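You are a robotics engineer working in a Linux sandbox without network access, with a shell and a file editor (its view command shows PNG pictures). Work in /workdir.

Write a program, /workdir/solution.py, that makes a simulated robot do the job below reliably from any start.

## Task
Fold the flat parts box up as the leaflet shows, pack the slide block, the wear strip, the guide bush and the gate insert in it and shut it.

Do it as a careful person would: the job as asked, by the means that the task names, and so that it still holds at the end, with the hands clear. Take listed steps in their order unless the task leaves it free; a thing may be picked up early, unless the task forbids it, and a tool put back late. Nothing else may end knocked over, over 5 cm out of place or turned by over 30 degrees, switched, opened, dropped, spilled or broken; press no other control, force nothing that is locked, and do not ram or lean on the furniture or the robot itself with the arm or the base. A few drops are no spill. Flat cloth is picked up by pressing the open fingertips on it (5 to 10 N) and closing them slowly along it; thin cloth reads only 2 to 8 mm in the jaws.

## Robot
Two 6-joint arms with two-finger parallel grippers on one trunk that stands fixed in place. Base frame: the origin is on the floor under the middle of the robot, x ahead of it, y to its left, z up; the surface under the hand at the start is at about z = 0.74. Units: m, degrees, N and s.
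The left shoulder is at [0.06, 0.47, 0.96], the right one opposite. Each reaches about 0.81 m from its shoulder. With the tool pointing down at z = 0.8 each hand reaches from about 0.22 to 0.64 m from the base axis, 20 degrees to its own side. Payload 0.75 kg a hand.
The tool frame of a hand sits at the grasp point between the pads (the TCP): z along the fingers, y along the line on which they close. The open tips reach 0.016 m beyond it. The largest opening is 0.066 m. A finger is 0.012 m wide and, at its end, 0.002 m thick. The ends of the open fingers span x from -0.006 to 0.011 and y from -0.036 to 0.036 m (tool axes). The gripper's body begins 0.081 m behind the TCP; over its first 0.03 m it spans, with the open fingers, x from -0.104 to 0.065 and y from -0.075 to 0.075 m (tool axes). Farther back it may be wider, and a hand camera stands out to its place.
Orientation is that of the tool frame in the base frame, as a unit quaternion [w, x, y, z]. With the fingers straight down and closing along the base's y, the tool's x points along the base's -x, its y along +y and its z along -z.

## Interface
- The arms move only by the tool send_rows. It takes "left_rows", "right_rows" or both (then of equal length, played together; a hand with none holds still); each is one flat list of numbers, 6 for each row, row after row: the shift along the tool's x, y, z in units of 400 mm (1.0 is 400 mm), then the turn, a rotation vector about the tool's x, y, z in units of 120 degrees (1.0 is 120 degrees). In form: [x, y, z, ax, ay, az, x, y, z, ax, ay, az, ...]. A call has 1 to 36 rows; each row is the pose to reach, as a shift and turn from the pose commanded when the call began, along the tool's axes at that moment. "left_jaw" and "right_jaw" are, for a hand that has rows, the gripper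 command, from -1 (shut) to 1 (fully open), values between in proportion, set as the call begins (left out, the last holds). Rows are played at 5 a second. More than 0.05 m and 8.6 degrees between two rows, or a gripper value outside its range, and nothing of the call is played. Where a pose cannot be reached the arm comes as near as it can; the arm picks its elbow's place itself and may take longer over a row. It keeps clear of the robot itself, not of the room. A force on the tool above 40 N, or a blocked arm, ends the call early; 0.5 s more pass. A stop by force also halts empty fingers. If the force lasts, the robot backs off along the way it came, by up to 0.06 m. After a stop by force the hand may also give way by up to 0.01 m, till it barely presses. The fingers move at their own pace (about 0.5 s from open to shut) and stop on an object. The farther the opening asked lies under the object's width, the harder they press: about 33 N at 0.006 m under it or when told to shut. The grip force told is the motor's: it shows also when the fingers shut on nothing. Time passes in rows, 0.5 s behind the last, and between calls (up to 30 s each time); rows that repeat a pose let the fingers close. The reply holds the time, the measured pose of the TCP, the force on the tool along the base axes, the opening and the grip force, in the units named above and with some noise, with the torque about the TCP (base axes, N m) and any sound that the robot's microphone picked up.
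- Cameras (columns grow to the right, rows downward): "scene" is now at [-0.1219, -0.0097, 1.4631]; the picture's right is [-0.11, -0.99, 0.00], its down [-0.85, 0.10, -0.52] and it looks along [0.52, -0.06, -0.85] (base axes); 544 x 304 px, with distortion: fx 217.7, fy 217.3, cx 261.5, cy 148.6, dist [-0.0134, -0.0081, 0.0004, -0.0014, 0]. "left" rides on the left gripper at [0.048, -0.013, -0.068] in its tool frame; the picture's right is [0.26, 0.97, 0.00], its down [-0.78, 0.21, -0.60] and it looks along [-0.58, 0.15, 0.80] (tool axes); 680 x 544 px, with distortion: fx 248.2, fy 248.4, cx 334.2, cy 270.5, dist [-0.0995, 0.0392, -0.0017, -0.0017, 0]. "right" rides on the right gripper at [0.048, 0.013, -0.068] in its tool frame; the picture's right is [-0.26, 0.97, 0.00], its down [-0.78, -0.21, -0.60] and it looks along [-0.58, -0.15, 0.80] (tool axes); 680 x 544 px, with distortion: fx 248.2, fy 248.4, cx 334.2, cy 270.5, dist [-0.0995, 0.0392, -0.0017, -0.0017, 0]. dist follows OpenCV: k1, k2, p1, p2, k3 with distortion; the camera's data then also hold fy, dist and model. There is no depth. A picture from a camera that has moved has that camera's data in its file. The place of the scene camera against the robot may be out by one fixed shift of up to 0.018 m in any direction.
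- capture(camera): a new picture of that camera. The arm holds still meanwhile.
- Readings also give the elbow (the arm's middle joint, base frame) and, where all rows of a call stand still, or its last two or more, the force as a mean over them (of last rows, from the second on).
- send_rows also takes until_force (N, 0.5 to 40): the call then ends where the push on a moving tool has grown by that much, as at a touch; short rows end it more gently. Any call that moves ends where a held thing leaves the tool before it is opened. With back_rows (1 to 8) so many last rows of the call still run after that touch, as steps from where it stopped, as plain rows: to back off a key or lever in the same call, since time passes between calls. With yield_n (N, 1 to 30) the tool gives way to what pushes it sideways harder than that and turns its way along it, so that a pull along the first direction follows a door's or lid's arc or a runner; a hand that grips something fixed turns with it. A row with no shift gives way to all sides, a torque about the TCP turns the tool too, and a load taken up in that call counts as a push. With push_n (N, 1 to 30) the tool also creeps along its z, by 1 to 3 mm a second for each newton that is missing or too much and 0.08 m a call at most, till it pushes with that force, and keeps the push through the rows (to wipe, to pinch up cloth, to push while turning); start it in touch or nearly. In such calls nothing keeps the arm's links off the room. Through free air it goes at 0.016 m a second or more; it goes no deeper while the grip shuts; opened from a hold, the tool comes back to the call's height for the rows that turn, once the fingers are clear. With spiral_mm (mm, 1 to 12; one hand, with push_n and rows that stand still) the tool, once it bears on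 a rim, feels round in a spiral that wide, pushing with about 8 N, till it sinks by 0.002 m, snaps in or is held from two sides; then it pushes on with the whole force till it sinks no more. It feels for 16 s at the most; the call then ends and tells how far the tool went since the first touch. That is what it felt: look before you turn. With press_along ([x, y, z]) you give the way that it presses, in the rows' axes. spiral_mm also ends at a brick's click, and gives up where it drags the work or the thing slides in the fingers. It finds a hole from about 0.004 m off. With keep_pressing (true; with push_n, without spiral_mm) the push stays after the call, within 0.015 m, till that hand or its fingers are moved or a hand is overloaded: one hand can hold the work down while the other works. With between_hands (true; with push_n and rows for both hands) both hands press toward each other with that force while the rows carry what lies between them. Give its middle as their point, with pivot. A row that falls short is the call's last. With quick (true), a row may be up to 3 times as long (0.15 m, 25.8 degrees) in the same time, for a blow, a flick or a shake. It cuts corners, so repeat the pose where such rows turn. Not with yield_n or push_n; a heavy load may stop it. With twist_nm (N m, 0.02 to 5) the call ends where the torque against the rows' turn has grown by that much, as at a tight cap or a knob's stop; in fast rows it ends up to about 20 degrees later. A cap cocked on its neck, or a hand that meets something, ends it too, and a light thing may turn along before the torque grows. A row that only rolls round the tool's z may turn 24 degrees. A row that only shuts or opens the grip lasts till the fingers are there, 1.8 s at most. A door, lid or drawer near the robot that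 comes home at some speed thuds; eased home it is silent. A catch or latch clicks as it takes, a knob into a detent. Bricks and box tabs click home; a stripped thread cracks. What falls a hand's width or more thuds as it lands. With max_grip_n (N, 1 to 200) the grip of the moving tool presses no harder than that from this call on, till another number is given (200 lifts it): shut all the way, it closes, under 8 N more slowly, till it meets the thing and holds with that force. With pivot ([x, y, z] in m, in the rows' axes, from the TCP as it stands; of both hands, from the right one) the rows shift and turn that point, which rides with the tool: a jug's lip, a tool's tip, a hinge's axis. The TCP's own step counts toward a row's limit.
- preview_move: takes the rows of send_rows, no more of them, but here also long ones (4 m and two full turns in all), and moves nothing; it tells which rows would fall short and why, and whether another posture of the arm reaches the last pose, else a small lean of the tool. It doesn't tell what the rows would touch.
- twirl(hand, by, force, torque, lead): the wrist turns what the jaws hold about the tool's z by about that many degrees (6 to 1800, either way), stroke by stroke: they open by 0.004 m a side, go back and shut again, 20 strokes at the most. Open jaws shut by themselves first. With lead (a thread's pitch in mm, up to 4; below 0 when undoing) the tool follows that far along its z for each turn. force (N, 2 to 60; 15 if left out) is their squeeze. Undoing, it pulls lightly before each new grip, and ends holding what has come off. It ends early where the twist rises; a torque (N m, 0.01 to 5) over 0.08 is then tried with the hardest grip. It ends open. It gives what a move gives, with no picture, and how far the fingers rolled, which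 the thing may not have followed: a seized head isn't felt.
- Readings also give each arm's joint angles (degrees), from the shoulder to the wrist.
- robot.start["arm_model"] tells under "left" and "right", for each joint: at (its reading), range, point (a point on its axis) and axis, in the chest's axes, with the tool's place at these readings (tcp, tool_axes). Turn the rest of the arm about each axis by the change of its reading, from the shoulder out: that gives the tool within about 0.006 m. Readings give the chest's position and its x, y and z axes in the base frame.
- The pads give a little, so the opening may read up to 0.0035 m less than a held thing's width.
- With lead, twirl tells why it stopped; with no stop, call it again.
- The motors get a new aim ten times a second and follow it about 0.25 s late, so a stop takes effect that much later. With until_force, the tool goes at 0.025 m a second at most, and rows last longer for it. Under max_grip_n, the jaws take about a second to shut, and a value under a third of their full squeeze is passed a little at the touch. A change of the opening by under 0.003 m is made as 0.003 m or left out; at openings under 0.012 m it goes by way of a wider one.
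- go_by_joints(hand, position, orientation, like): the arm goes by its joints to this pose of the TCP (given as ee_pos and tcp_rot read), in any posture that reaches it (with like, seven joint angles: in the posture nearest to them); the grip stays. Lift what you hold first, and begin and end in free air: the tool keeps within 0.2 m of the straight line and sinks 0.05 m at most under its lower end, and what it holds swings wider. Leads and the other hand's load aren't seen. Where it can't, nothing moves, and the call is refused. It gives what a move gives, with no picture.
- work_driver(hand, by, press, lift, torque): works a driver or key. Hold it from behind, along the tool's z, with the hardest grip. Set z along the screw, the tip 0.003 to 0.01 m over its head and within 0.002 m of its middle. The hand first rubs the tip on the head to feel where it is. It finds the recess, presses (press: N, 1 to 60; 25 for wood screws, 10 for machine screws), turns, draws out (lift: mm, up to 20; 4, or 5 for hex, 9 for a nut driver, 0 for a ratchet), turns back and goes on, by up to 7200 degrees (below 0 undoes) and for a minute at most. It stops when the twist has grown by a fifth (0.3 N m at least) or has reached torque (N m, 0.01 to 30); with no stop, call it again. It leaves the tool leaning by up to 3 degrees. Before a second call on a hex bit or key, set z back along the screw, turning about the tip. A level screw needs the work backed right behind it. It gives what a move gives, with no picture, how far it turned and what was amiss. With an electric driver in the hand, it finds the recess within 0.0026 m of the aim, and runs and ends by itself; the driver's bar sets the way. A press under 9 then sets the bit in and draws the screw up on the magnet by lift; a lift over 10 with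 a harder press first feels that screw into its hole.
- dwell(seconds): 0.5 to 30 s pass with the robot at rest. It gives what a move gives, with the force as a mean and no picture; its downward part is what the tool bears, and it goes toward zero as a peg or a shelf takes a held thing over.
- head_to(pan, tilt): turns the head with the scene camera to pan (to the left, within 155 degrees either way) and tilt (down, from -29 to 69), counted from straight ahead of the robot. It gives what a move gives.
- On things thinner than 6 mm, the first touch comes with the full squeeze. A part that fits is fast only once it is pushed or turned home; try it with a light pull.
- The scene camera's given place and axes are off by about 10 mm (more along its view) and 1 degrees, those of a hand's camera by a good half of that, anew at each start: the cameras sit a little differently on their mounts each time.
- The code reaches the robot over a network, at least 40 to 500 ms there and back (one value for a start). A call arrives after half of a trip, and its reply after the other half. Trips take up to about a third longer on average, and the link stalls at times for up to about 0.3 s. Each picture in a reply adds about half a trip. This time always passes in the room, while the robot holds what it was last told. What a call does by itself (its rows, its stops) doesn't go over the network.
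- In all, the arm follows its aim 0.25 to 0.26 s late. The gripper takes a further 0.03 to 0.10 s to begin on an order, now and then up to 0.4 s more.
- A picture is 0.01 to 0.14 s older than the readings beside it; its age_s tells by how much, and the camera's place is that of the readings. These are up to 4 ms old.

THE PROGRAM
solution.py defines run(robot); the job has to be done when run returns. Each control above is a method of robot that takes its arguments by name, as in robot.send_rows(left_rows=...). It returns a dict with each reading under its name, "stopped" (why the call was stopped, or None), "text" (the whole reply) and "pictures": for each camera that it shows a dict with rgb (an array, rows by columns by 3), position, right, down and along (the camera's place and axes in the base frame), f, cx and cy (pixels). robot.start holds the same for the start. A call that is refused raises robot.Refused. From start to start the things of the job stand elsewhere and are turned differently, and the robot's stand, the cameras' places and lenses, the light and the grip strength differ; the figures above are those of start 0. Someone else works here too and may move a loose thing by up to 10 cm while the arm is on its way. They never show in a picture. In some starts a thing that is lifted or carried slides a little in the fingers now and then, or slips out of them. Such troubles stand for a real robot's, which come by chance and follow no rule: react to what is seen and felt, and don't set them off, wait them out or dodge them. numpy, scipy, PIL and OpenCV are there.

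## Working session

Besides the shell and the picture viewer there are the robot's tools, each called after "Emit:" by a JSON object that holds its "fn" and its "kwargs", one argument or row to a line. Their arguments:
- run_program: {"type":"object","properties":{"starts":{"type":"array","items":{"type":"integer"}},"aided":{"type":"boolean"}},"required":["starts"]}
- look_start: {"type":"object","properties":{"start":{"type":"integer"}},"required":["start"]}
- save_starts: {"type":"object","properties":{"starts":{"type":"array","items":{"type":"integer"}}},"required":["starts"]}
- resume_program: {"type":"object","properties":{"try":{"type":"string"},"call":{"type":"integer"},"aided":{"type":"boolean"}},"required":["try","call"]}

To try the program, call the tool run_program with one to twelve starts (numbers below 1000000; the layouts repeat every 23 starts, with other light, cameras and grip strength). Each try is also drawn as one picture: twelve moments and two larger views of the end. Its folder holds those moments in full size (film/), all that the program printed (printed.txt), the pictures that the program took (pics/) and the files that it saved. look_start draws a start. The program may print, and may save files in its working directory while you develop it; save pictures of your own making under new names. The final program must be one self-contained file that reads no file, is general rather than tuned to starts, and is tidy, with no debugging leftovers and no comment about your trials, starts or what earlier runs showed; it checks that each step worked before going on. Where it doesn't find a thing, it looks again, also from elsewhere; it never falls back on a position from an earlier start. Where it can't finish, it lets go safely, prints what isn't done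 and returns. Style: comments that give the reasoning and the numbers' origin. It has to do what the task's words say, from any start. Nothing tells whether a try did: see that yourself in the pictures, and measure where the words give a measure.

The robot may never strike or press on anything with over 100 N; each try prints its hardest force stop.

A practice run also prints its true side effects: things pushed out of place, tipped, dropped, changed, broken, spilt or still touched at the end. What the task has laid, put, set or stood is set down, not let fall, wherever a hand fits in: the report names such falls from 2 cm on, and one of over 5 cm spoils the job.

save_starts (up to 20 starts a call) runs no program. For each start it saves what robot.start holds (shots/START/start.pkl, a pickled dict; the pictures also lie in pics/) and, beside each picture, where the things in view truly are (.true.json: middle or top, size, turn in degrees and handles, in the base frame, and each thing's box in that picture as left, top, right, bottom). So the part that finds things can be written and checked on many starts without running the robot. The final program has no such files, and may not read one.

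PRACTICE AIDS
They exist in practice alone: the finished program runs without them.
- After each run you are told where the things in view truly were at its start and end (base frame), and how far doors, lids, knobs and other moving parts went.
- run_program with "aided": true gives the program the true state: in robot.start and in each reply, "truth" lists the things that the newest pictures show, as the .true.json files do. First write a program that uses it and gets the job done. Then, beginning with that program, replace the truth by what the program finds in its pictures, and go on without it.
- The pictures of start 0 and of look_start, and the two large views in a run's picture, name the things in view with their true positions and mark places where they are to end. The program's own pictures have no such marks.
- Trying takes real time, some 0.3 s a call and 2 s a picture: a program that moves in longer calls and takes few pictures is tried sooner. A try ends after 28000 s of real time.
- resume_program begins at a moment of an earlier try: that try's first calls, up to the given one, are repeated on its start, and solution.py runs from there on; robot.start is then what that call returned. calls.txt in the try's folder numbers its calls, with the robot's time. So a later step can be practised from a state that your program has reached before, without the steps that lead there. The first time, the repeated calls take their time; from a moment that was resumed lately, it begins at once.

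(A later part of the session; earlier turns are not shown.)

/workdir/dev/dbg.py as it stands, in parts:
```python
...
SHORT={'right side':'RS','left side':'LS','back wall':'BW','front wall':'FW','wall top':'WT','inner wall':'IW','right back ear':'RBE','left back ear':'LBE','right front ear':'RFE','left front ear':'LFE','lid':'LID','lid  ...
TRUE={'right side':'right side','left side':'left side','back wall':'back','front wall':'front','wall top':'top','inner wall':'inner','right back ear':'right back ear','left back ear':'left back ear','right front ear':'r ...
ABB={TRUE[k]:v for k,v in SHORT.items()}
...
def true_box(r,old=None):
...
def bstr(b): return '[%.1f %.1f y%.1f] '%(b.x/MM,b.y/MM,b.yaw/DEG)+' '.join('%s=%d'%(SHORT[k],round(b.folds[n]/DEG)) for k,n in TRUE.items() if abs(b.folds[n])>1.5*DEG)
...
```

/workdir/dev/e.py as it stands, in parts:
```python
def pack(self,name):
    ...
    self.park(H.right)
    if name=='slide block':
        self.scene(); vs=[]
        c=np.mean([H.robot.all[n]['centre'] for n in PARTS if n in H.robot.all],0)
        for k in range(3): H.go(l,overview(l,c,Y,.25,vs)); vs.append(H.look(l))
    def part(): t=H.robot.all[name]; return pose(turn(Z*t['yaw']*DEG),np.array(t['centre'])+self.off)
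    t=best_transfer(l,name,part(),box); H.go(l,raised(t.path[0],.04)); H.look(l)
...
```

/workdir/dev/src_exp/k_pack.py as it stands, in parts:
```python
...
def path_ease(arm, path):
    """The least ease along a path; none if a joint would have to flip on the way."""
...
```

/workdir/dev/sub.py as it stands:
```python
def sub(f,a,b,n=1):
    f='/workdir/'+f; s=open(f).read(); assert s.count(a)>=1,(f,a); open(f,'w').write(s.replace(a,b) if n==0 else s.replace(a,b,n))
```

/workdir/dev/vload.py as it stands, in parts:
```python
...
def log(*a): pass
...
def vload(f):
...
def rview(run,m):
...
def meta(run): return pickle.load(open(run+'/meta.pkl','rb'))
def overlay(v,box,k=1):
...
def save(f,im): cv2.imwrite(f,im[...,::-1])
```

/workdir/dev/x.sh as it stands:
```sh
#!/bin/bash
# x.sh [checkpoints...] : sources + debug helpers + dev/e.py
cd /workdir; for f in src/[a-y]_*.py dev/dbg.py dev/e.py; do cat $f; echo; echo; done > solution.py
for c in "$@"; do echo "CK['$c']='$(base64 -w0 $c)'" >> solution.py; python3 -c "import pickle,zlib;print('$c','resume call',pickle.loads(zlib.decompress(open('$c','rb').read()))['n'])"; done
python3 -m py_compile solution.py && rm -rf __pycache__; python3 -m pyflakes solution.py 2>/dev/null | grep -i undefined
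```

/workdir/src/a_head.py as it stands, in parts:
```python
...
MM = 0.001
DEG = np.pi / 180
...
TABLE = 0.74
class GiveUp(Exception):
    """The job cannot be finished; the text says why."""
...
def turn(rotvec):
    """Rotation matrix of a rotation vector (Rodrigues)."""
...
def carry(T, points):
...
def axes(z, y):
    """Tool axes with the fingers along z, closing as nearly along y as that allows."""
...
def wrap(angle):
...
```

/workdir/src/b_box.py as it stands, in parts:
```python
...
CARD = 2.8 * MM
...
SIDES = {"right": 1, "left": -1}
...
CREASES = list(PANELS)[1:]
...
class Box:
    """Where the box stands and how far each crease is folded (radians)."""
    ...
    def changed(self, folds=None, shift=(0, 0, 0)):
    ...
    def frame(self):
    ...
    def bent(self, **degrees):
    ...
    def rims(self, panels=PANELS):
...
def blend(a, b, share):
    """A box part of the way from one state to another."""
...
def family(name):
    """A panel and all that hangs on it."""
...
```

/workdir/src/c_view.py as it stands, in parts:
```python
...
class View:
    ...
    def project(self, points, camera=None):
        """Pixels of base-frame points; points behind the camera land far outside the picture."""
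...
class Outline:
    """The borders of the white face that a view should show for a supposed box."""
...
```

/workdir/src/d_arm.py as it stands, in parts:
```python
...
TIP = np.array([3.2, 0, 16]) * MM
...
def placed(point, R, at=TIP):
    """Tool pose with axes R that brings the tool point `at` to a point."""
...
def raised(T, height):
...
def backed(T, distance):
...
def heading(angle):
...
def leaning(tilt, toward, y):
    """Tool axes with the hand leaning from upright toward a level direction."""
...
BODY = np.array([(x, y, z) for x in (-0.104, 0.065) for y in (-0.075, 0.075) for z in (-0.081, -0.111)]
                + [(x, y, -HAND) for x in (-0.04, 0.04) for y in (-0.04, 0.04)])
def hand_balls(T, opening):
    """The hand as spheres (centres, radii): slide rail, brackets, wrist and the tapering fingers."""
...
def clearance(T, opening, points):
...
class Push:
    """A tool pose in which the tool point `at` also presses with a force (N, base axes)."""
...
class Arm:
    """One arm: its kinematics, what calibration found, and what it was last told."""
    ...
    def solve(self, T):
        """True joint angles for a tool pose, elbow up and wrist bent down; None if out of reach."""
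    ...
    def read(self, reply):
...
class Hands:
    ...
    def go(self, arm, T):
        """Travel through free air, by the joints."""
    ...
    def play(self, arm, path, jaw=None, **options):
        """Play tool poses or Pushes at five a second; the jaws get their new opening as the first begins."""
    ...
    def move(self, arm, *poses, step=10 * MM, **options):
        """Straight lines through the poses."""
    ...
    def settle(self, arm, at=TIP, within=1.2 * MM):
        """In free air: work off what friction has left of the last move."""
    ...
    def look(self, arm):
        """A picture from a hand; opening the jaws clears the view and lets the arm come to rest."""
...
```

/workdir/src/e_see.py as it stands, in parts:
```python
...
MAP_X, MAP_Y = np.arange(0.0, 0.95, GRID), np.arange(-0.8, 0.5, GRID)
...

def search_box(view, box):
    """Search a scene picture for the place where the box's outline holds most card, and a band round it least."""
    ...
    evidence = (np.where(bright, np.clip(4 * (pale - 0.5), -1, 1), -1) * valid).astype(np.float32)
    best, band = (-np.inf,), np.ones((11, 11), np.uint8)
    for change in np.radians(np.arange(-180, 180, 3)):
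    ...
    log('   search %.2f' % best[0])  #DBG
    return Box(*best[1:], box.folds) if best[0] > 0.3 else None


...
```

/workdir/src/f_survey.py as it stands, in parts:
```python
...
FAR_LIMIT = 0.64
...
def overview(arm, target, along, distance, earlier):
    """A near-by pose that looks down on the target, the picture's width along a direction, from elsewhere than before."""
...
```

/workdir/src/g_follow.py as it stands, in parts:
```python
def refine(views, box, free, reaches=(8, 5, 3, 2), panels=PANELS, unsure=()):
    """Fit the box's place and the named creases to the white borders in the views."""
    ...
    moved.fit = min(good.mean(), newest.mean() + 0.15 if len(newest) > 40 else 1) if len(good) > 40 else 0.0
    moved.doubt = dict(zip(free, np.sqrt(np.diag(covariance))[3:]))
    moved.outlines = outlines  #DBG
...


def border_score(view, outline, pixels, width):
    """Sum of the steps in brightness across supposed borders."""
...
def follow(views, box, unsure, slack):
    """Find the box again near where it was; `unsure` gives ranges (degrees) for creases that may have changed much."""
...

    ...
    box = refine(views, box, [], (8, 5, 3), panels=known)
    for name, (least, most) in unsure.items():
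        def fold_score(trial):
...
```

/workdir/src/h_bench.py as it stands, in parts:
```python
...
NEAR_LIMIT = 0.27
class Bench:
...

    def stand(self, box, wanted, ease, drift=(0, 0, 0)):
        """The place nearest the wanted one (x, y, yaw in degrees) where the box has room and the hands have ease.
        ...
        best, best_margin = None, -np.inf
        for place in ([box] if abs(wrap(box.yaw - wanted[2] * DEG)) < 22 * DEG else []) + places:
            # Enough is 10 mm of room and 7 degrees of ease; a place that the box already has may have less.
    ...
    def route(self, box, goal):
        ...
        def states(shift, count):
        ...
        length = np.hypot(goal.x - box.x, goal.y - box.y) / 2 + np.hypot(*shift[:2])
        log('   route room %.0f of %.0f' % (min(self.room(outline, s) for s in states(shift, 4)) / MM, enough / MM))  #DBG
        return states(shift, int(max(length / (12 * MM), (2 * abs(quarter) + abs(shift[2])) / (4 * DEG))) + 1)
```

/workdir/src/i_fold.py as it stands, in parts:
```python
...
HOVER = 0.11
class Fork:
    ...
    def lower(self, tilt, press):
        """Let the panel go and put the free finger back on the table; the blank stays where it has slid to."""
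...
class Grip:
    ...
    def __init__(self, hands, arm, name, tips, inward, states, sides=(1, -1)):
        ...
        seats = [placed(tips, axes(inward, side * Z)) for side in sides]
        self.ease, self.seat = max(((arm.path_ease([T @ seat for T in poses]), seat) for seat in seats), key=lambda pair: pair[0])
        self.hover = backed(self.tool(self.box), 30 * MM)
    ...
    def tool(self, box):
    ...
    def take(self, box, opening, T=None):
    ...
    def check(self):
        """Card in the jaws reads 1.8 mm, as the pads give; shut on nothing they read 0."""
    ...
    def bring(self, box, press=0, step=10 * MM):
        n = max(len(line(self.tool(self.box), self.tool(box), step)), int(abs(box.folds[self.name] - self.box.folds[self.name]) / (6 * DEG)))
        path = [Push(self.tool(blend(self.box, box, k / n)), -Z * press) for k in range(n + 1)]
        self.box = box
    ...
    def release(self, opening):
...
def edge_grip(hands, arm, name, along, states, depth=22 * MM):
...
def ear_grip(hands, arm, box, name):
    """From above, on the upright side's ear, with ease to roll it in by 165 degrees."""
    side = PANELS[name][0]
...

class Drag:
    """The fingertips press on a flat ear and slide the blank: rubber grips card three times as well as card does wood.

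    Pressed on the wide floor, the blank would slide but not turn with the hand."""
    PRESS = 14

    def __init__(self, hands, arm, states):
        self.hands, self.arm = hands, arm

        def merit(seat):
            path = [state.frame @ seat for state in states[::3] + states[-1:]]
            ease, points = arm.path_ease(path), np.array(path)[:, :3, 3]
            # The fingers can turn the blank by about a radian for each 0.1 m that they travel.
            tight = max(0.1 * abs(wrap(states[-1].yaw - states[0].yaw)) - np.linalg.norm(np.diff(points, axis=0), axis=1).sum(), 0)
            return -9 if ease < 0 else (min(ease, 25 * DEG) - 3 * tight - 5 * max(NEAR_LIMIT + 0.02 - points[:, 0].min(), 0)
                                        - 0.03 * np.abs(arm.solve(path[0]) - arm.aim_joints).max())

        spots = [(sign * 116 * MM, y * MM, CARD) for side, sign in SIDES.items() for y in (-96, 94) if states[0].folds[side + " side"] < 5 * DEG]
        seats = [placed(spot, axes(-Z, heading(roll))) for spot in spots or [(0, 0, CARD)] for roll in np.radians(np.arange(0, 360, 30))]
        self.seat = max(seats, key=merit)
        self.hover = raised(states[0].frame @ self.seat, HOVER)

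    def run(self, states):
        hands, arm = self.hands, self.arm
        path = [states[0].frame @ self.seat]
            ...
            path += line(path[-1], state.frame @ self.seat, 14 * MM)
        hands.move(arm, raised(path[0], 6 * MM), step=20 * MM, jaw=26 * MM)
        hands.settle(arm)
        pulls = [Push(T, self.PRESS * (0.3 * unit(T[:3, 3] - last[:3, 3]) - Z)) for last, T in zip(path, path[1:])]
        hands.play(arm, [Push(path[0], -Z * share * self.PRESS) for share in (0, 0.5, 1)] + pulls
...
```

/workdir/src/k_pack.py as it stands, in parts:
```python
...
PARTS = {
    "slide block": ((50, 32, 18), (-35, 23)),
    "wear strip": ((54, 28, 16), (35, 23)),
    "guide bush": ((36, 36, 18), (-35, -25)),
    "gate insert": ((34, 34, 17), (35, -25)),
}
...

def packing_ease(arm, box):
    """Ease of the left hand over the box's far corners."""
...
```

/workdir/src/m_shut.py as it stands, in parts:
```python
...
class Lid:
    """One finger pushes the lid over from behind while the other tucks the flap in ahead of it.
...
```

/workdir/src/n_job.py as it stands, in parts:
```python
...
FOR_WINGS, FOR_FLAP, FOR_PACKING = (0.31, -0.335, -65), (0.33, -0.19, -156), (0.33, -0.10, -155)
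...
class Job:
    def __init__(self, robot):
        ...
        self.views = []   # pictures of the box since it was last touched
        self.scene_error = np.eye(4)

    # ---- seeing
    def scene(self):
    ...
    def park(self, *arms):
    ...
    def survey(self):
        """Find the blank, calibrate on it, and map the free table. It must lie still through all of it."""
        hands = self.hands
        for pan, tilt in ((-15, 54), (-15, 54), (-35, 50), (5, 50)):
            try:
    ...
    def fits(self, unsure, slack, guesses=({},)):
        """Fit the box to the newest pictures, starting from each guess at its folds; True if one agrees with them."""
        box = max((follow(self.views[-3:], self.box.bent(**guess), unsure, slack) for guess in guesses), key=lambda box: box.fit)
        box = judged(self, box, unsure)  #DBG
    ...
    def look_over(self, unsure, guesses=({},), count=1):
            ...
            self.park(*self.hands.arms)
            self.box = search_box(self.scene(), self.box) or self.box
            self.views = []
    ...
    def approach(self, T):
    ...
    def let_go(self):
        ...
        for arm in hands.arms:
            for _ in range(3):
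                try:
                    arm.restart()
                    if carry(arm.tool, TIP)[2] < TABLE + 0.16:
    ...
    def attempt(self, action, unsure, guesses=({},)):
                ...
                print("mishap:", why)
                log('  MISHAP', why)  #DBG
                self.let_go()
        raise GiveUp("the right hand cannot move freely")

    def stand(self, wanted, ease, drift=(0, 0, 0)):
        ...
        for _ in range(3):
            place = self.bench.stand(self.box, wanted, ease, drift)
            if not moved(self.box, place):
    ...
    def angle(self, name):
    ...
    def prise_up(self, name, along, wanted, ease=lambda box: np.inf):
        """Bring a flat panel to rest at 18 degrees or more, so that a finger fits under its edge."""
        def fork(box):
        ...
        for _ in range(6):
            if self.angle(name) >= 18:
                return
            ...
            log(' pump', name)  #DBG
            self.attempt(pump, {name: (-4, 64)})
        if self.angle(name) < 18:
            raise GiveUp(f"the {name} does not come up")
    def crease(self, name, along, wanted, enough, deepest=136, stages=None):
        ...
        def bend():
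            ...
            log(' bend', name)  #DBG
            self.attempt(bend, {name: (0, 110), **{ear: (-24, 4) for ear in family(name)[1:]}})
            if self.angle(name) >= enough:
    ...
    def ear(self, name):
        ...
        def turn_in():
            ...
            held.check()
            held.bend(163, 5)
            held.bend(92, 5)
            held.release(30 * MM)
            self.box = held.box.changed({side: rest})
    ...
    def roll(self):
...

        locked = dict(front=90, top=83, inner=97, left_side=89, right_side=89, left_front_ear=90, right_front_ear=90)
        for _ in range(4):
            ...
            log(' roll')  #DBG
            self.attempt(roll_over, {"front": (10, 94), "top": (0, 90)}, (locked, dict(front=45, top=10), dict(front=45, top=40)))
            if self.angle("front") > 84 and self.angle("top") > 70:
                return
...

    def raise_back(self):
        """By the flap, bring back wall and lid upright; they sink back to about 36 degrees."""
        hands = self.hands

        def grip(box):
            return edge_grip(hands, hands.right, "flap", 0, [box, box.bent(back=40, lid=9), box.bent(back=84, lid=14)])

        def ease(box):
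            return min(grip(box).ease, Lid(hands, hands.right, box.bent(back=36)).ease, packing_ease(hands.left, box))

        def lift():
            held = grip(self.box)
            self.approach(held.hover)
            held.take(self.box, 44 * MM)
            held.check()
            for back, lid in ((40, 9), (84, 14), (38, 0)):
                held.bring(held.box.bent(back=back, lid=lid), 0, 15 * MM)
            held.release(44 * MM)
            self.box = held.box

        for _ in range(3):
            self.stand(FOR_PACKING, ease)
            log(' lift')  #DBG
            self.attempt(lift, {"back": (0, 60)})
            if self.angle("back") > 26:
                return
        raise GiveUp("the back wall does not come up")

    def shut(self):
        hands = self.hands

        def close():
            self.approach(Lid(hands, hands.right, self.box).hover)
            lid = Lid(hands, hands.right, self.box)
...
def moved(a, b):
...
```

View /tmp/o.png

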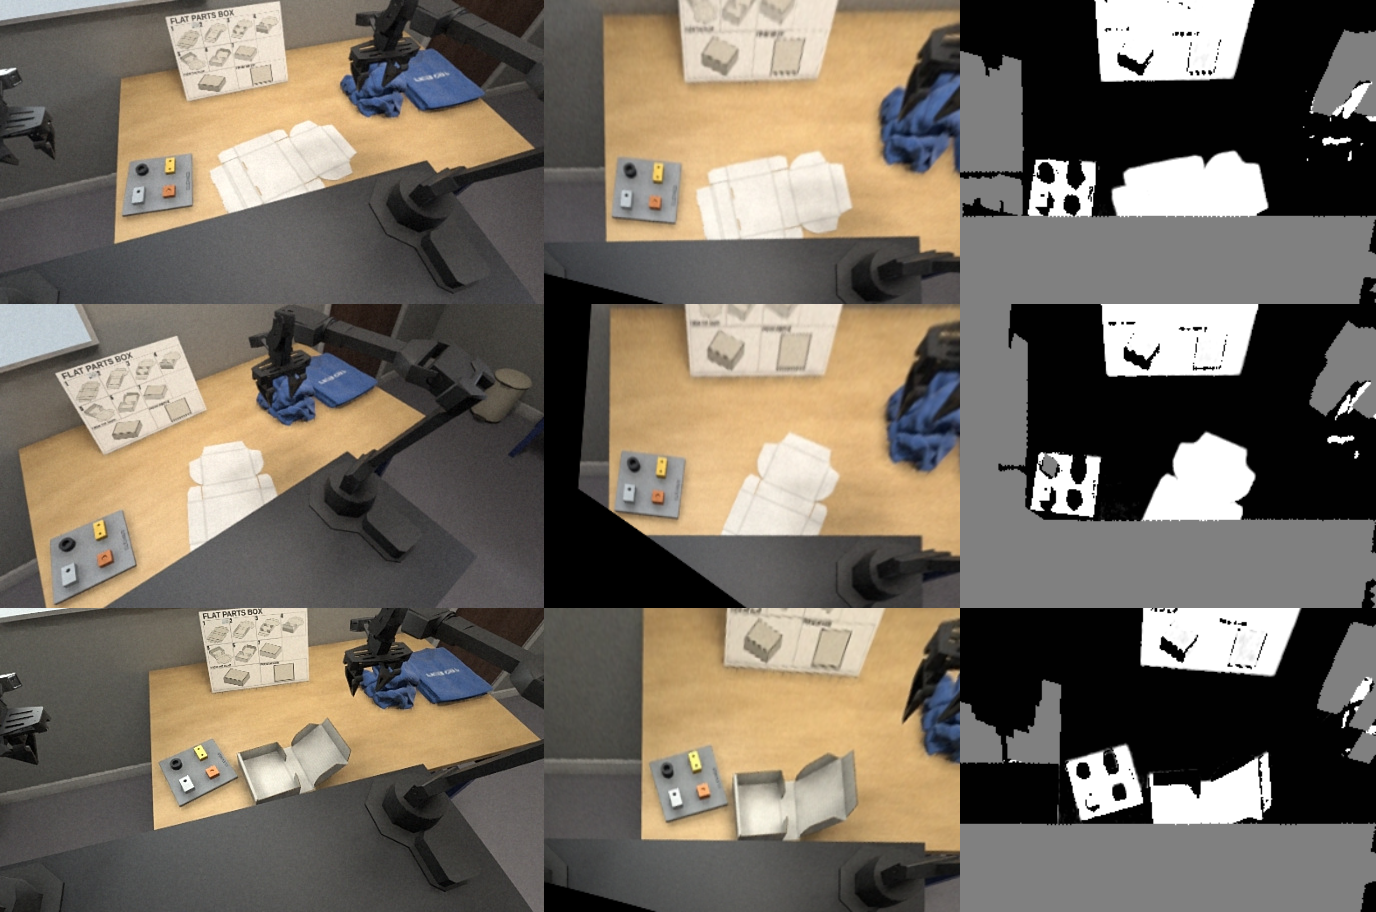

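```bash
cd /workdir; cat >> dev/vload.py <<'E'
def fitcases(pattern):
    import glob
    for run in sorted(glob.glob('/workdir/runs/'+pattern)):
        M=meta(run); V={m['n']:m for m in M['views']}
        for f in M['fits']:
            if f['true'] and f['views']: yield run,f,(lambda run=run,f=f,V=V:[rview(run,V[n]) for n in f['views']]),Box(**f['prior']),Box(**f['got']),Box(**f['true']).changed(shift=M['off'])
E
cat > /tmp/a1.py <<'E'
exec(open('/workdir/dev/vload.py').read())
o=[]
for run,f,vs,prior,got,true in fitcases('071_start[28]'):
    if f['views'][-1] in (537,449) and 'front' in f['unsure']:
        vs=vs(); print(run,f['views'],bstr(got),'|',bstr(true))
        o.append(np.hstack([overlay(v,b)[60:420,100:560] for v in vs for b in (got,true)]))
        for a in range(0,64,4):
            t=true.bent(front=a,top=0); os_=[Outline(v,t,panels=family('front')) for v in vs]
            print(a,[(len(x.pixels),round(border_score(v,x,x.pixels,2),1)) for v,x in zip(vs,os_)],end='; ')
        print()
save('/tmp/o.png',np.vstack(o))
E
python3 /tmp/a1.py
```

```text
/workdir/runs/071_start2 [534, 537] [362.6 -244.1 y-144.9] RS=81 LS=85 FW=38 IW=70 RBE=82 LBE=81 RFE=81 LFE=80 | [364.1 -245.6 y-145.0] RS=81 LS=84 FW=18 WT=3 IW=71 RBE=82 LBE=81 RFE=81 LFE=80
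0 [(69, np.float32(-2.1)), (61, np.float32(-0.2))]; 4 [(67, np.float32(-1.4)), (62, np.float32(0.2))]; 8 [(58, np.float32(-0.9)), (64, np.float32(-1.3))]; 12 [(71, np.float32(15.7)), (67, np.float32(-6.2))]; 16 [(49, np.float32(-9.2)), (68, np.float32(0.5))]; 20 [(46, np.float32(4.8)), (68, np.float32(6.3))]; 24 [(45, np.float32(2.1)), (70, np.float32(2.6))]; 28 [(42, np.float32(1.7)), (71, np.float32(0.9))]; 32 [(38, np.float32(-0.1)), (62, np.float32(0.1))]; 36 [(23, np.float32(-0.2)), (71, np.float32(19.2))]; 40 [(143, np.float32(0.8)), (67, np.float32(6.2))]; 44 [(152, np.float32(1.5)), (115, np.float32(1.7))]; 48 [(164, np.float32(-0.5)), (133, np.float32(5.5))]; 52 [(126, np.float32(-0.5)), (146, np.float32(6.0))]; 56 [(123, np.float32(-0.8)), (142, np.float32(5.5))]; 60 [(118, np.float32(-1.5)), (128, np.float32(7.4))]; 
/workdir/runs/071_start8 [446, 449] [428.2 -315.5 y-135.1] RS=85 LS=87 FW=43 IW=73 RBE=81 LBE=80 RFE=83 LFE=83 | [428.3 -314.5 y-134.0] RS=85 LS=86 FW=19 WT=4 IW=73 RBE=81 LBE=81 RFE=82 LFE=82
0 [(76, np.float32(-2.7)), (75, np.float32(6.9))]; 4 [(74, np.float32(-2.3)), (74, np.float32(7.2))]; 8 [(64, np.float32(-2.4)), (74, np.float32(7.4))]; 12 [(81, np.float32(9.3)), (74, np.float32(7.8))]; 16 [(56, np.float32(4.9)), (73, np.float32(5.9))]; 20 [(52, np.float32(-4.1)), (73, np.float32(2.3))]; 24 [(52, np.float32(9.0)), (72, np.float32(19.2))]; 28 [(49, np.float32(2.8)), (73, np.float32(7.6))]; 32 [(43, np.float32(0.7)), (86, np.float32(6.8))]; 36 [(130, np.float32(-0.9)), (70, np.float32(13.0))]; 40 [(143, np.float32(-7.6)), (125, np.float32(6.7))]; 44 [(153, np.float32(30.1)), (114, np.float32(5.5))]; 48 [(172, np.float32(8.8)), (122, np.float32(6.4))]; 52 [(149, np.float32(-0.9)), (134, np.float32(5.3))]; 56 [(132, np.float32(-0.0)), (138, np.float32(7.5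))]; 60 [(131, np.float32(0.4)), (132, np.float32(9.7))]; 
```

View /tmp/o.png

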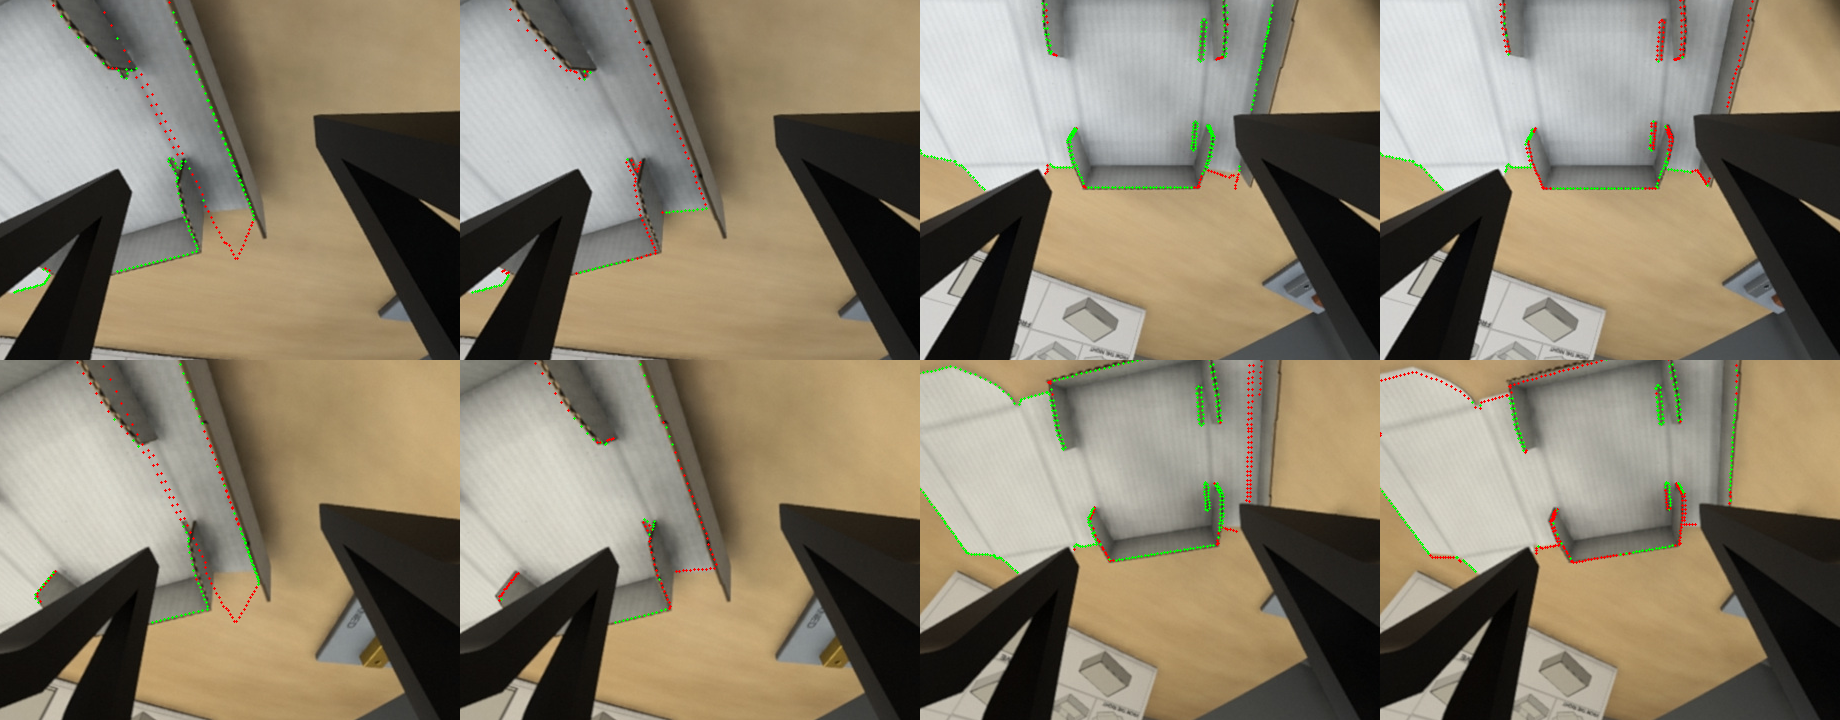

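```bash
cd /workdir; sed -n '355,359p' runs/071_start11/calls.txt | cut -c1-260; cat > /tmp/a1.py <<'E'
exec(open('/workdir/dev/vload.py').read())
d=pickle.loads(zlib.decompress(open('/workdir/runs/071_start11/step07.ck','rb').read()))
class Hs: pass
r=Arm('right'); vars(r).update(d['arms'][1]); r.goal=None
box=Box(**d['box']); box=Box(.388,-.274,-138*DEG,box.folds).bent(inner=26)
g=edge_grip(None,r,'inner',0,[box.changed({'inner':a*DEG}) for a in np.linspace(50,140,4)])
print('ease',g.ease/DEG)
T=g.tool(box.bent(inner=53))
for nm,P in (('hover',g.hover),('grip',T),('pre',raised(backed(T,35*MM),20*MM)),('pre2',backed(T,40*MM))):
    B=carry(P,BODY); print(nm,r.ease(P)/DEG,B[B[:,0].argmin()]/MM,B[B[:,2].argmin()]/MM,r.solve(P)/DEG)
E
python3 /tmp/a1.py
```

```text
355 603.2 s send_rows
356 604.2 s send_rows
357 605.8 s send_rows
358 608.6 s send_rows
359 609.8 s send_rows
ease 6.095841685991833
hover -0.35579125945090373 [139.3 -52.8 979.5] [279.4   6.8 866.1] [ 72.9  30.3  97.4 -34.3  78.1  46. ]
grip 8.15142690713903 [ 156.3 -109.   816.1] [294.   -9.4 792.2] [ 69.6  37.8 101.6 -36.1  64.8  50.4]
pre 1.104302008381029 [142.2 -93.4 864.1] [279.9   6.3 840.1] [ 72.   32.8  99.  -33.2  72.1  47.2]
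pre2 0.09756987998702903 [140.2 -91.1 848.1] [277.9   8.5 824.1] [ 72.3  35.   98.7 -33.4  70.6  48.6]
```

```bash
cd /workdir; python3 - <<'E'
exec(open('/workdir/dev/sub.py').read())
s=open('src/g_follow.py').read()
a=s.index('    for name, (least, most) in unsure.items():')
s=s[:a]+'''
    def likeliest(start, name, count):
        """The angles at which the panel's borders show best. Borders that should show and do not count against."""
        trials = [start.changed({name: angle * DEG}) for angle in range(unsure[name][0], unsure[name][1] + 1, 2)]
        outlines = [[Outline(view, trial, panels=family(name)) for view in views] for trial in trials]
        score = np.array([sum(border_score(o.view, o, o.pixels, 2) - 0.05 * len(o.pixels) for o in each) for each in outlines])
        peaks = [k for k in np.argsort(-score) if score[k] >= score[max(k - 2, 0):k + 3].max()]
        return [trials[k] for k in peaks[:count]]

    trials = [box]
    for name in unsure:
        trials = [trial for start in trials for trial in likeliest(start, name, 4 if len(trials) == 1 else 1)]
    free = [n for n in CREASES if n in unsure or abs(box.folds[n]) > 3 * DEG]
    return max((refine(views, trial, free, (4, 3, 2), unsure=unsure) for trial in trials), key=lambda fitted: fitted.support)
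'''
s=s.replace("    moved.doubt =","    moved.support = good.sum() - 1.5 * (~good).sum()\n    moved.doubt =")
open('src/g_follow.py','w').write(s)
sub('src/n_job.py','for guess in guesses), key=lambda box: box.fit)','for guess in guesses), key=lambda box: box.support)')
sub('src/e_see.py','def search_box(view, box):','def search_box(view, box, bench=None):')
sub('src/e_see.py','''    best, band = (-np.inf,)''','''    # The leaflet at the table's far side and the kit board are as pale as the card.
    evidence[MAP_X > FAR_LIMIT + 0.05] = -1
    if bench is not None:
        evidence[valid & (bench.distance < -15 * MM)] = -0.5
    best, band = (-np.inf,)''')
sub('src/e_see.py','''best[0] > 0.3 else None''','''best[0] > 0.2 else None''')
sub('src/n_job.py','search_box(self.scene(), self.box) or','search_box(self.scene(), self.box, self.bench) or')
E
cat > /tmp/ev.py <<'E'
exec(open('/workdir/dev/vload.py').read())
import sys
from multiprocessing import Pool
def err(b,t):
    de={n:(b.folds[n]-t.folds[n])/DEG for n in CREASES}
    return '%.0f %.0f %.0f '%((b.x-t.x)/MM,(b.y-t.y)/MM,wrap(b.yaw-t.yaw)/DEG)+' '.join('%s%+d'%(ABB[n],d) for n,d in de.items() if abs(d)>4.5)
C=[c for c in fitcases(sys.argv[1]) if c[1]['unsure'] and np.hypot(c[3].x-c[5].x,c[3].y-c[5].y)<.03]
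def one(i):
    run,f,vs,prior,got,true=C[i]; u=dict(f['unsure']); g=[{}]
    if 'top' in u: u={'front':(10,94)}; g=[dict(front=90,top=80,inner=99,left_side=89,right_side=89,left_front_ear=90,right_front_ear=90),dict(front=45,top=10),dict(front=45,top=40)]
    if 'back' in u: u={'back':(-4,60),'lid':(-10,50)}
    for n in u:
        if u[n]==(-24,4): u[n]=(-16,0)
        if u[n]==(-4,64): u[n]=(-4,50)
    t0=time.time(); vs=vs(); b=max((follow(vs,prior.bent(**x),u,24*MM) for x in g),key=lambda b:b.support)
    e=err(b,true)
    return (time.time()-t0, None if len(e.split())==3 and b.fit>.75 and max(b.doubt[n] for n in u)<3*DEG else '%s %s %s old %.2f %s | new %.2f d%.1f %s'%(run[-8:],f['views'],list(u)[0],f['fit'],err(got,true),b.fit,max(b.doubt[n] for n in u)/DEG,e))
R=Pool(2).map(one,range(len(C))); print(len(R),'mean t',np.mean([r[0] for r in R]))
for r in R:
    if r[1]: print(r[1])
E
OMP_NUM_THREADS=1 timeout 570 python3 /tmp/ev.py '071_*'
```

```text
106 mean t 2.877752810154321
1_start0 [318, 321] inner old 0.93 -2 1 1 WT-4 IW+5 | new 0.93 d1.2 -2 1 1 WT-4 IW+5
1_start0 [356, 359] front old 0.61 -0 -0 1 FW+27 WT-6 | new 0.90 d0.7 -1 -0 1 WT-6
1_start0 [359, 362] front old 0.91 -1 -0 1 WT-6 | new 0.90 d1.0 -1 -0 1 WT-6
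_start11 [348, 351] inner old 0.85 -3 1 -1 WT-5 | new 0.84 d1.1 -3 1 -1 WT-5
_start11 [360, 363] inner old 0.87 -2 1 -1 WT-5 | new 0.87 d1.4 -2 1 -1 WT-5
_start11 [372, 375] inner old 0.87 -2 1 -1 WT-5 | new 0.87 d1.3 -2 1 -1 WT-5
_start11 [384, 387] inner old 0.87 -2 1 -1 WT-5 | new 0.86 d1.4 -2 1 -1 WT-5
_start11 [396, 399] inner old 0.87 -2 1 -1 WT-5 | new 0.87 d1.4 -2 1 -1 WT-5
_start14 [185, 188] left side old 0.95 -0 1 0 LFE+18 | new 0.93 d2.0 -0 1 0 LFE+10
1_start8 [740, 743] back old 0.63 2 0 -0 BW+12 LID-37 FLAP+8 | new 0.87 d2.0 2 -0 -0 LID-7 FLAP+6
```

```bash
cd /workdir; python3 - <<'E'
exec(open('/workdir/dev/sub.py').read())
# Drag
s=open('src/i_fold.py').read()
a=s.index('class Drag:'); b=s.index('    def run(self, states):',a)
s=s[:a]+'''class Drag:
    """The fingertips press on a flat wing or ear and slide the blank: rubber grips card better than card does wood."""
    PRESS = 12

    def __init__(self, hands, arm, states):
        self.hands, self.arm = hands, arm
        few = states[:-1:3] + states[-1:]

        def merit(seat):
            path = [state.frame @ seat for state in few]
            ease, points = arm.path_ease(path), np.array(path)[:, :3, 3]
            # Fingertips twist on the card unless they travel some 0.25 m for each radian that it is to turn.
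            lacking = 0.25 * np.abs(wrap(np.diff([state.yaw for state in few]))) - np.linalg.norm(np.diff(points, axis=0), axis=1)
            return -9 if ease < 0 else (min(ease, 12 * DEG) - 4 * lacking.clip(0).sum() - 5 * max(NEAR_LIMIT - points[:, 0].min(), 0)
                                        - 0.02 * np.abs(arm.solve(path[0]) - arm.aim_joints).max())

        spots = [(sign * 107, 205) for sign in SIDES.values()]
        spots += [(sign * 116, y) for side, sign in SIDES.items() for y in (-96, 94) if states[0].folds[side + " side"] < 5 * DEG]
        self.seat = max((placed(np.r_[np.array(spot) * MM, CARD], axes(-Z, heading(roll)))
                         for spot in spots for roll in np.radians(np.arange(0, 360, 30))), key=merit)
        self.hover = raised(states[0].frame @ self.seat, HOVER)
        log('   drag', carry(self.seat, TIP)[:2] / MM, '%.2f' % merit(self.seat))  #DBG

'''+s[b:]
s=s.replace("step=20 * MM, jaw=26 * MM)\n        hands.settle(arm)\n        pulls","step=20 * MM, jaw=20 * MM)\n        hands.settle(arm)\n        pulls")
open('src/i_fold.py','w').write(s)
sub('src/i_fold.py','''        self.ease, self.seat = max(((arm.path_ease([T @ seat for T in poses]), seat) for seat in seats), key=lambda pair: pair[0])''',
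'''        self.ease, self.seat = max(((arm.path_ease([backed(poses[0] @ seat, 35 * MM)] + [T @ seat for T in poses]), seat) for seat in seats),
                                   key=lambda pair: pair[0])''')
sub('src/i_fold.py','''        path = [Push(self.tool(blend(self.box, box, k / n)), -Z * press) for k in range(n + 1)]''',
'''        # Where the arm is stiff, half a millimetre of error would use up a newton; so the aim also goes a little lower.
        path = [Push(raised(self.tool(blend(self.box, box, k / n)), -0.1 * MM * press), -Z * press) for k in range(n + 1)]''')
sub('src/n_job.py','''            held.bend(163, 5)
            held.bend(92, 5)
''','''            held.bend(163, 10)
            held.bend(92, 8)
''')
sub('src/n_job.py','{ear: (-24, 4) for ear','{ear: (-16, 0) for ear')
sub('src/n_job.py','{name: (-4, 64)}','{name: (-4, 50)}')
sub('src/n_job.py','rest at 18 degrees','rest at 20 degrees'); sub('src/n_job.py','self.angle(name) >= 18','self.angle(name) >= 20'); sub('src/n_job.py','self.angle(name) < 18','self.angle(name) < 17')
sub('src/n_job.py','front=90, top=83, inner=97,','front=90, top=80, inner=99,')
sub('src/n_job.py','''{"front": (10, 94), "top": (0, 90)}, (locked, dict(front=45, top=10), dict(front=45, top=40)))
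            if self.angle("front") > 84 and self.angle("top") > 70:''','''{"front": (10, 94)}, (locked, dict(top=5), dict(top=30, inner=80)))
            # Only its tabs can hold the wall upright: left to itself it springs back to 45 degrees.
            if self.angle("front") > 84:''')
# stumbled
sub('src/h_bench.py','def stand(self, box, wanted, ease, drift=(0, 0, 0)):','def stand(self, box, wanted, ease, drift, may_stay):')
sub('src/h_bench.py','[box] if abs(wrap','[box] if may_stay and abs(wrap')
sub('src/n_job.py','self.bench.stand(self.box, wanted, ease, drift)','self.bench.stand(self.box, wanted, ease, drift, not self.stumbled)')
sub('src/n_job.py','''        self.scene_error = np.eye(4)
''','''        self.scene_error = np.eye(4)
        self.stumbled = False   # whether the last attempt ended in a mishap
''')
sub('src/n_job.py','''        hands = self.hands
        for step in (action,''','''        hands, self.stumbled = self.hands, False
        for step in (action,''')
sub('src/n_job.py','''                log('  MISHAP', why)  #DBG
''','''                log('  MISHAP', why)  #DBG
                self.stumbled = True
''')
s=open('src/n_job.py').read()
a=s.index('    def raise_back(self):'); b=s.index('    def shut(self):')
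s=s[:a]+'''    def raise_back(self):
        """By the flap, bring back wall and lid upright; they sink back to about 45 degrees."""
        hands, left = self.hands, self.hands.left

        def grip(box):
            return edge_grip(hands, hands.right, "flap", 0, [box, box.bent(back=45, lid=0), box.bent(back=88, lid=-6)])

        def lift():
            held = grip(self.box)
            self.approach(held.hover)
            # The empty box would tip up rather than bend.
            _, pin = floor_pin(left, self.box)
            hands.go(left, raised(pin, HOVER))
            hands.move(left, raised(pin, 6 * MM), step=20 * MM, jaw=0)
            hands.play(left, [Push(raised(pin, -0.1 * MM * force), -Z * force) for force in (0, 5, 10, 10)])
            held.take(self.box, 44 * MM)
            held.check()
            for back, lid in ((45, 0), (88, -6), (44, 0)):
                held.bring(held.box.bent(back=back, lid=lid), 0, 15 * MM)
            held.release(44 * MM)
            self.box = held.box
            hands.move(left, raised(pin, 10 * MM), raised(backed(pin, 60 * MM), 60 * MM), step=20 * MM)
            self.park(left)

        for _ in range(3):
            self.stand(FOR_PACKING, lambda box: min(grip(box).ease, floor_pin(left, box)[0], packing_ease(left, box)))
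            log(' lift')  #DBG
            self.attempt(lift, {"back": (0, 60), "lid": (-10, 40)})
            if self.angle("back") > 26:
                return
        raise GiveUp("the back wall does not come up")

'''+s[b:]
s=s.replace('''        for _ in range(3):
            log(' shut')  #DBG''','''        for _ in range(3):
            self.stand(FOR_PACKING, lambda box: Lid(hands, hands.right, box).ease)
            log(' shut')  #DBG''')
open('src/n_job.py','w').write(s)
sub('src/k_pack.py','def packing_ease(arm, box):','''def floor_pin(arm, box):
    """The shut fingers on the floor's middle, leaning in over the front wall; with their ease."""
    poses = [box.frame @ placed(Z * CARD, leaning(28 * DEG, -Y, side * X)) for side in (1, -1)]
    return max(((min(arm.ease(T), arm.ease(raised(T, HOVER))), T) for T in poses), key=lambda pair: pair[0])


def packing_ease(arm, box):''')
s=open('dev/e.py').read()
s=s.replace('''    if name=='slide block':
        self.scene(); vs=[]
        c=np.mean([H.robot.all[n]['centre'] for n in PARTS if n in H.robot.all],0)
        for k in range(3): H.go(l,overview(l,c,Y,.25,vs)); vs.append(H.look(l))
''','')
s+='''
_survey=Job.survey
def survey(self):
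    _survey(self); H=self.hands; l=H.left; vs=[]; self.park(H.right)
    c=np.mean([H.robot.all[n]['centre'] for n in PARTS if n in H.robot.all],0)
    for k in range(3): H.go(l,overview(l,c,Y,.25,vs)); vs.append(H.look(l))
    self.park(l); self.views=[]; self.look_over({},count=1)
Job.survey=survey
'''
open('dev/e.py','w').write(s)
E
cat > /tmp/a2.py <<'E'
exec(open('/workdir/dev/vload.py').read())
d=pickle.loads(zlib.decompress(open('/workdir/runs/071_start0/step12.ck','rb').read()))
l,r=Arm('left'),Arm('right')
for a,v in zip((l,r),d['arms']): vars(a).update(v)
for P in ((.33,-.10,-155),(.30,-.16,-170),(.35,-.15,-163)):
    box=Box(P[0],P[1],P[2]*DEG,d['box']['folds'])
    g=edge_grip(None,r,'flap',0,[box,box.bent(back=45,lid=0),box.bent(back=88,lid=-6)]); e,pin=floor_pin(l,box)
    c1,r1=hand_balls(pin,0); c2,r2=hand_balls(g.tool(box.bent(back=88,lid=-6)),0)
    print(P,'grip %.0f pin %.0f pack %.0f lid %.0f'%(g.ease/DEG,e/DEG,packing_ease(l,box)/DEG,Lid(None,r,box.bent(back=44)).ease/DEG),'gap',(np.linalg.norm(c1[:,None]-c2,axis=2)-r1[:,None]-r2).min()/MM,'room',clearance(pin,0,box.bent(back=88,lid=-6).rims(['top','left side','right side','lid','flap']))/MM, pin[:3,0])
for s,run in ((0,'071_start3'),):
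    run='/workdir/runs/'+run; M=meta(run)
    for m in M['views']:
        if m['cam']=='scene':
            v=rview(run,m); h,w=v.hidden.shape
            deck=np.vstack([v.project([(NEAR_LIMIT,y,TABLE) for y in np.linspace(.6,-.8,15)]),(w,h),(0,h)]); v.hidden|=cv2.fillPoly(np.zeros((h,w),np.uint8),[deck.astype(np.int32)],1)>0
            print(bstr(search_box(v,Box(0,0,0))),bstr(true_box(m)))
E
python3 /tmp/a2.py
```

```text
(0.33, -0.1, -155) grip 28 pin 17 pack 15 lid 21 gap 13.189171051243633 room 1.8821155630200508 [-0.4  0.8 -0.5]
(0.3, -0.16, -170) grip 28 pin 8 pack 3 lid 30 gap 19.579293333325698 room 12.755502827563022 [ 0.2 -0.9  0.5]
(0.35, -0.15, -163) grip 30 pin 5 pack -0 lid 26 gap 19.57929333332571 room 12.755502827563022 [ 0.3 -0.8  0.5]
[308.0 -164.0 y-168.0]  [325.0 -174.0 y-169.0] 
[308.0 -164.0 y-168.0]  [325.0 -174.0 y-169.0] 
[308.0 -164.0 y-168.0]  [325.0 -174.0 y-169.0] 
[308.0 -164.0 y-168.0]  [325.0 -174.0 y-169.0] 
[332.0 -176.0 y-168.0]  [325.0 -174.0 y-169.0] 
[252.0 -216.0 y-114.0]  [246.0 -216.0 y-113.0] 
[252.0 -216.0 y-114.0]  [246.0 -216.0 y-113.0] 
```

```bash
cd /workdir; cat > /tmp/a2.py <<'E'
exec(open('/workdir/dev/vload.py').read())
d=pickle.loads(zlib.decompress(open('/workdir/runs/071_start0/step12.ck','rb').read()))
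l,r=Arm('left'),Arm('right')
for a,v in zip((l,r),d['arms']): vars(a).update(v)
box=Box(.33,-.1,-155*DEG,d['box']['folds'])
for px,py,lean,along,lid in ((0,0,28,0,-6),(-30,-10,28,.03,-6),(-30,-10,28,.03,-12),(0,-15,25,0,-12),(0,-10,28,0,-14),(-40,-10,28,.04,-10)):
  for side in (1,-1):
    g=edge_grip(None,r,'flap',along,[box,box.bent(back=45,lid=0),box.bent(back=88,lid=lid)]); pin=box.frame@placed(np.array([px,py,2.8])*MM,leaning(lean*DEG,-Y,side*X))
    c1,r1=hand_balls(pin,0); c2,r2=hand_balls(g.tool(box.bent(back=88,lid=lid)),0); D=np.linalg.norm(c1[:,None]-c2,axis=2)-r1[:,None]-r2
    print(px,py,lean,along,lid,side,'grip %.0f pin %.0f'%(g.ease/DEG,l.ease(pin)/DEG),'gap %.0f'%(D.min()/MM),np.unravel_index(D.argmin(),D.shape),'room %.0f'%(clearance(pin,0,box.bent(back=88,lid=lid).rims(['top','left side','right side','lid','flap','left wing','right wing']))/MM), pin[:3,0],l.solve(pin)/DEG)
E
python3 /tmp/a2.py | sed 's/np.int64//g'
```

```text
0 0 28 0 -6 1 grip 28 pin -4 gap 20 ((10), (4)) room 13 [ 0.4 -0.8  0.5] [ 64.6  52.6  70.3   0.4  29.1 179.3]
0 0 28 0 -6 -1 grip 28 pin 17 gap 13 ((10), (4)) room 2 [-0.4  0.8 -0.5] [64.6 53.3 68.2  0.4 30.6 -0.7]
-30 -10 28 0.03 -6 1 grip 30 pin 2 gap 44 ((10), (4)) room 4 [ 0.4 -0.8  0.5] [ 61.3  51.   73.6   3.8  27.5 173.3]
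-30 -10 28 0.03 -6 -1 grip 30 pin 19 gap 39 ((10), (4)) room 8 [-0.4  0.8 -0.5] [61.3 51.6 71.6  3.6 28.9 -6.4]
-30 -10 28 0.03 -12 1 grip 32 pin 2 gap 65 ((10), (4)) room 4 [ 0.4 -0.8  0.5] [ 61.3  51.   73.6   3.8  27.5 173.3]
-30 -10 28 0.03 -12 -1 grip 32 pin 19 gap 59 ((10), (4)) room 8 [-0.4  0.8 -0.5] [61.3 51.6 71.6  3.6 28.9 -6.4]
0 -15 25 0 -12 1 grip 29 pin -4 gap 44 ((10), (4)) room 3 [ 0.4 -0.8  0.4] [ 64.6  51.1  72.3   0.3  31.7 179.3]
0 -15 25 0 -12 -1 grip 29 pin 19 gap 38 ((10), (4)) room 10 [-0.4  0.8 -0.4] [64.6 51.8 70.1  0.3 33.1 -0.6]
0 -10 28 0 -14 1 grip 29 pin -4 gap 60 ((10), (4)) room 5 [ 0.4 -0.8  0.5] [ 64.6  50.8  74.    0.4  27.2 179.2]
0 -10 28 0 -14 -1 grip 29 pin 18 gap 48 ((6), (14)) room 8 [-0.4  0.8 -0.5] [64.6 51.4 72.   0.4 28.6 -0.7]
-40 -10 28 0.04 -10 1 grip 33 pin 4 gap 68 ((10), (4)) room 4 [ 0.4 -0.8  0.5] [ 60.2  51.1  73.4   4.9  27.7 171.4]
-40 -10 28 0.04 -10 -1 grip 33 pin 19 gap 63 ((10), (4)) room 8 [-0.4  0.8 -0.5] [60.2 51.8 71.3  4.6 29.1 -8.3]
```

```bash
cd /workdir; python3 - <<'E'
exec(open('/workdir/dev/sub.py').read())
sub('src/k_pack.py','''"""The shut fingers on the floor's middle, leaning in over the front wall; with their ease."""
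    poses = [box.frame @ placed(Z * CARD,''','''"""The shut fingers on the floor, leaning in over the front wall, clear of the other hand; with their ease."""
    poses = [box.frame @ placed(np.array([-25 * MM, -10 * MM, CARD]),''')
sub('src/n_job.py','"flap", 0, [box, box.bent(back=45, lid=0), box.bent(back=88, lid=-6)]','"flap", 25 * MM, [box, box.bent(back=45, lid=0), box.bent(back=88, lid=-10)]')
sub('src/n_job.py','(88, -6)','(88, -10)')
E
cp /tmp/ev.py dev/ev.py; dev/x.sh
```

```text
(no output)
```

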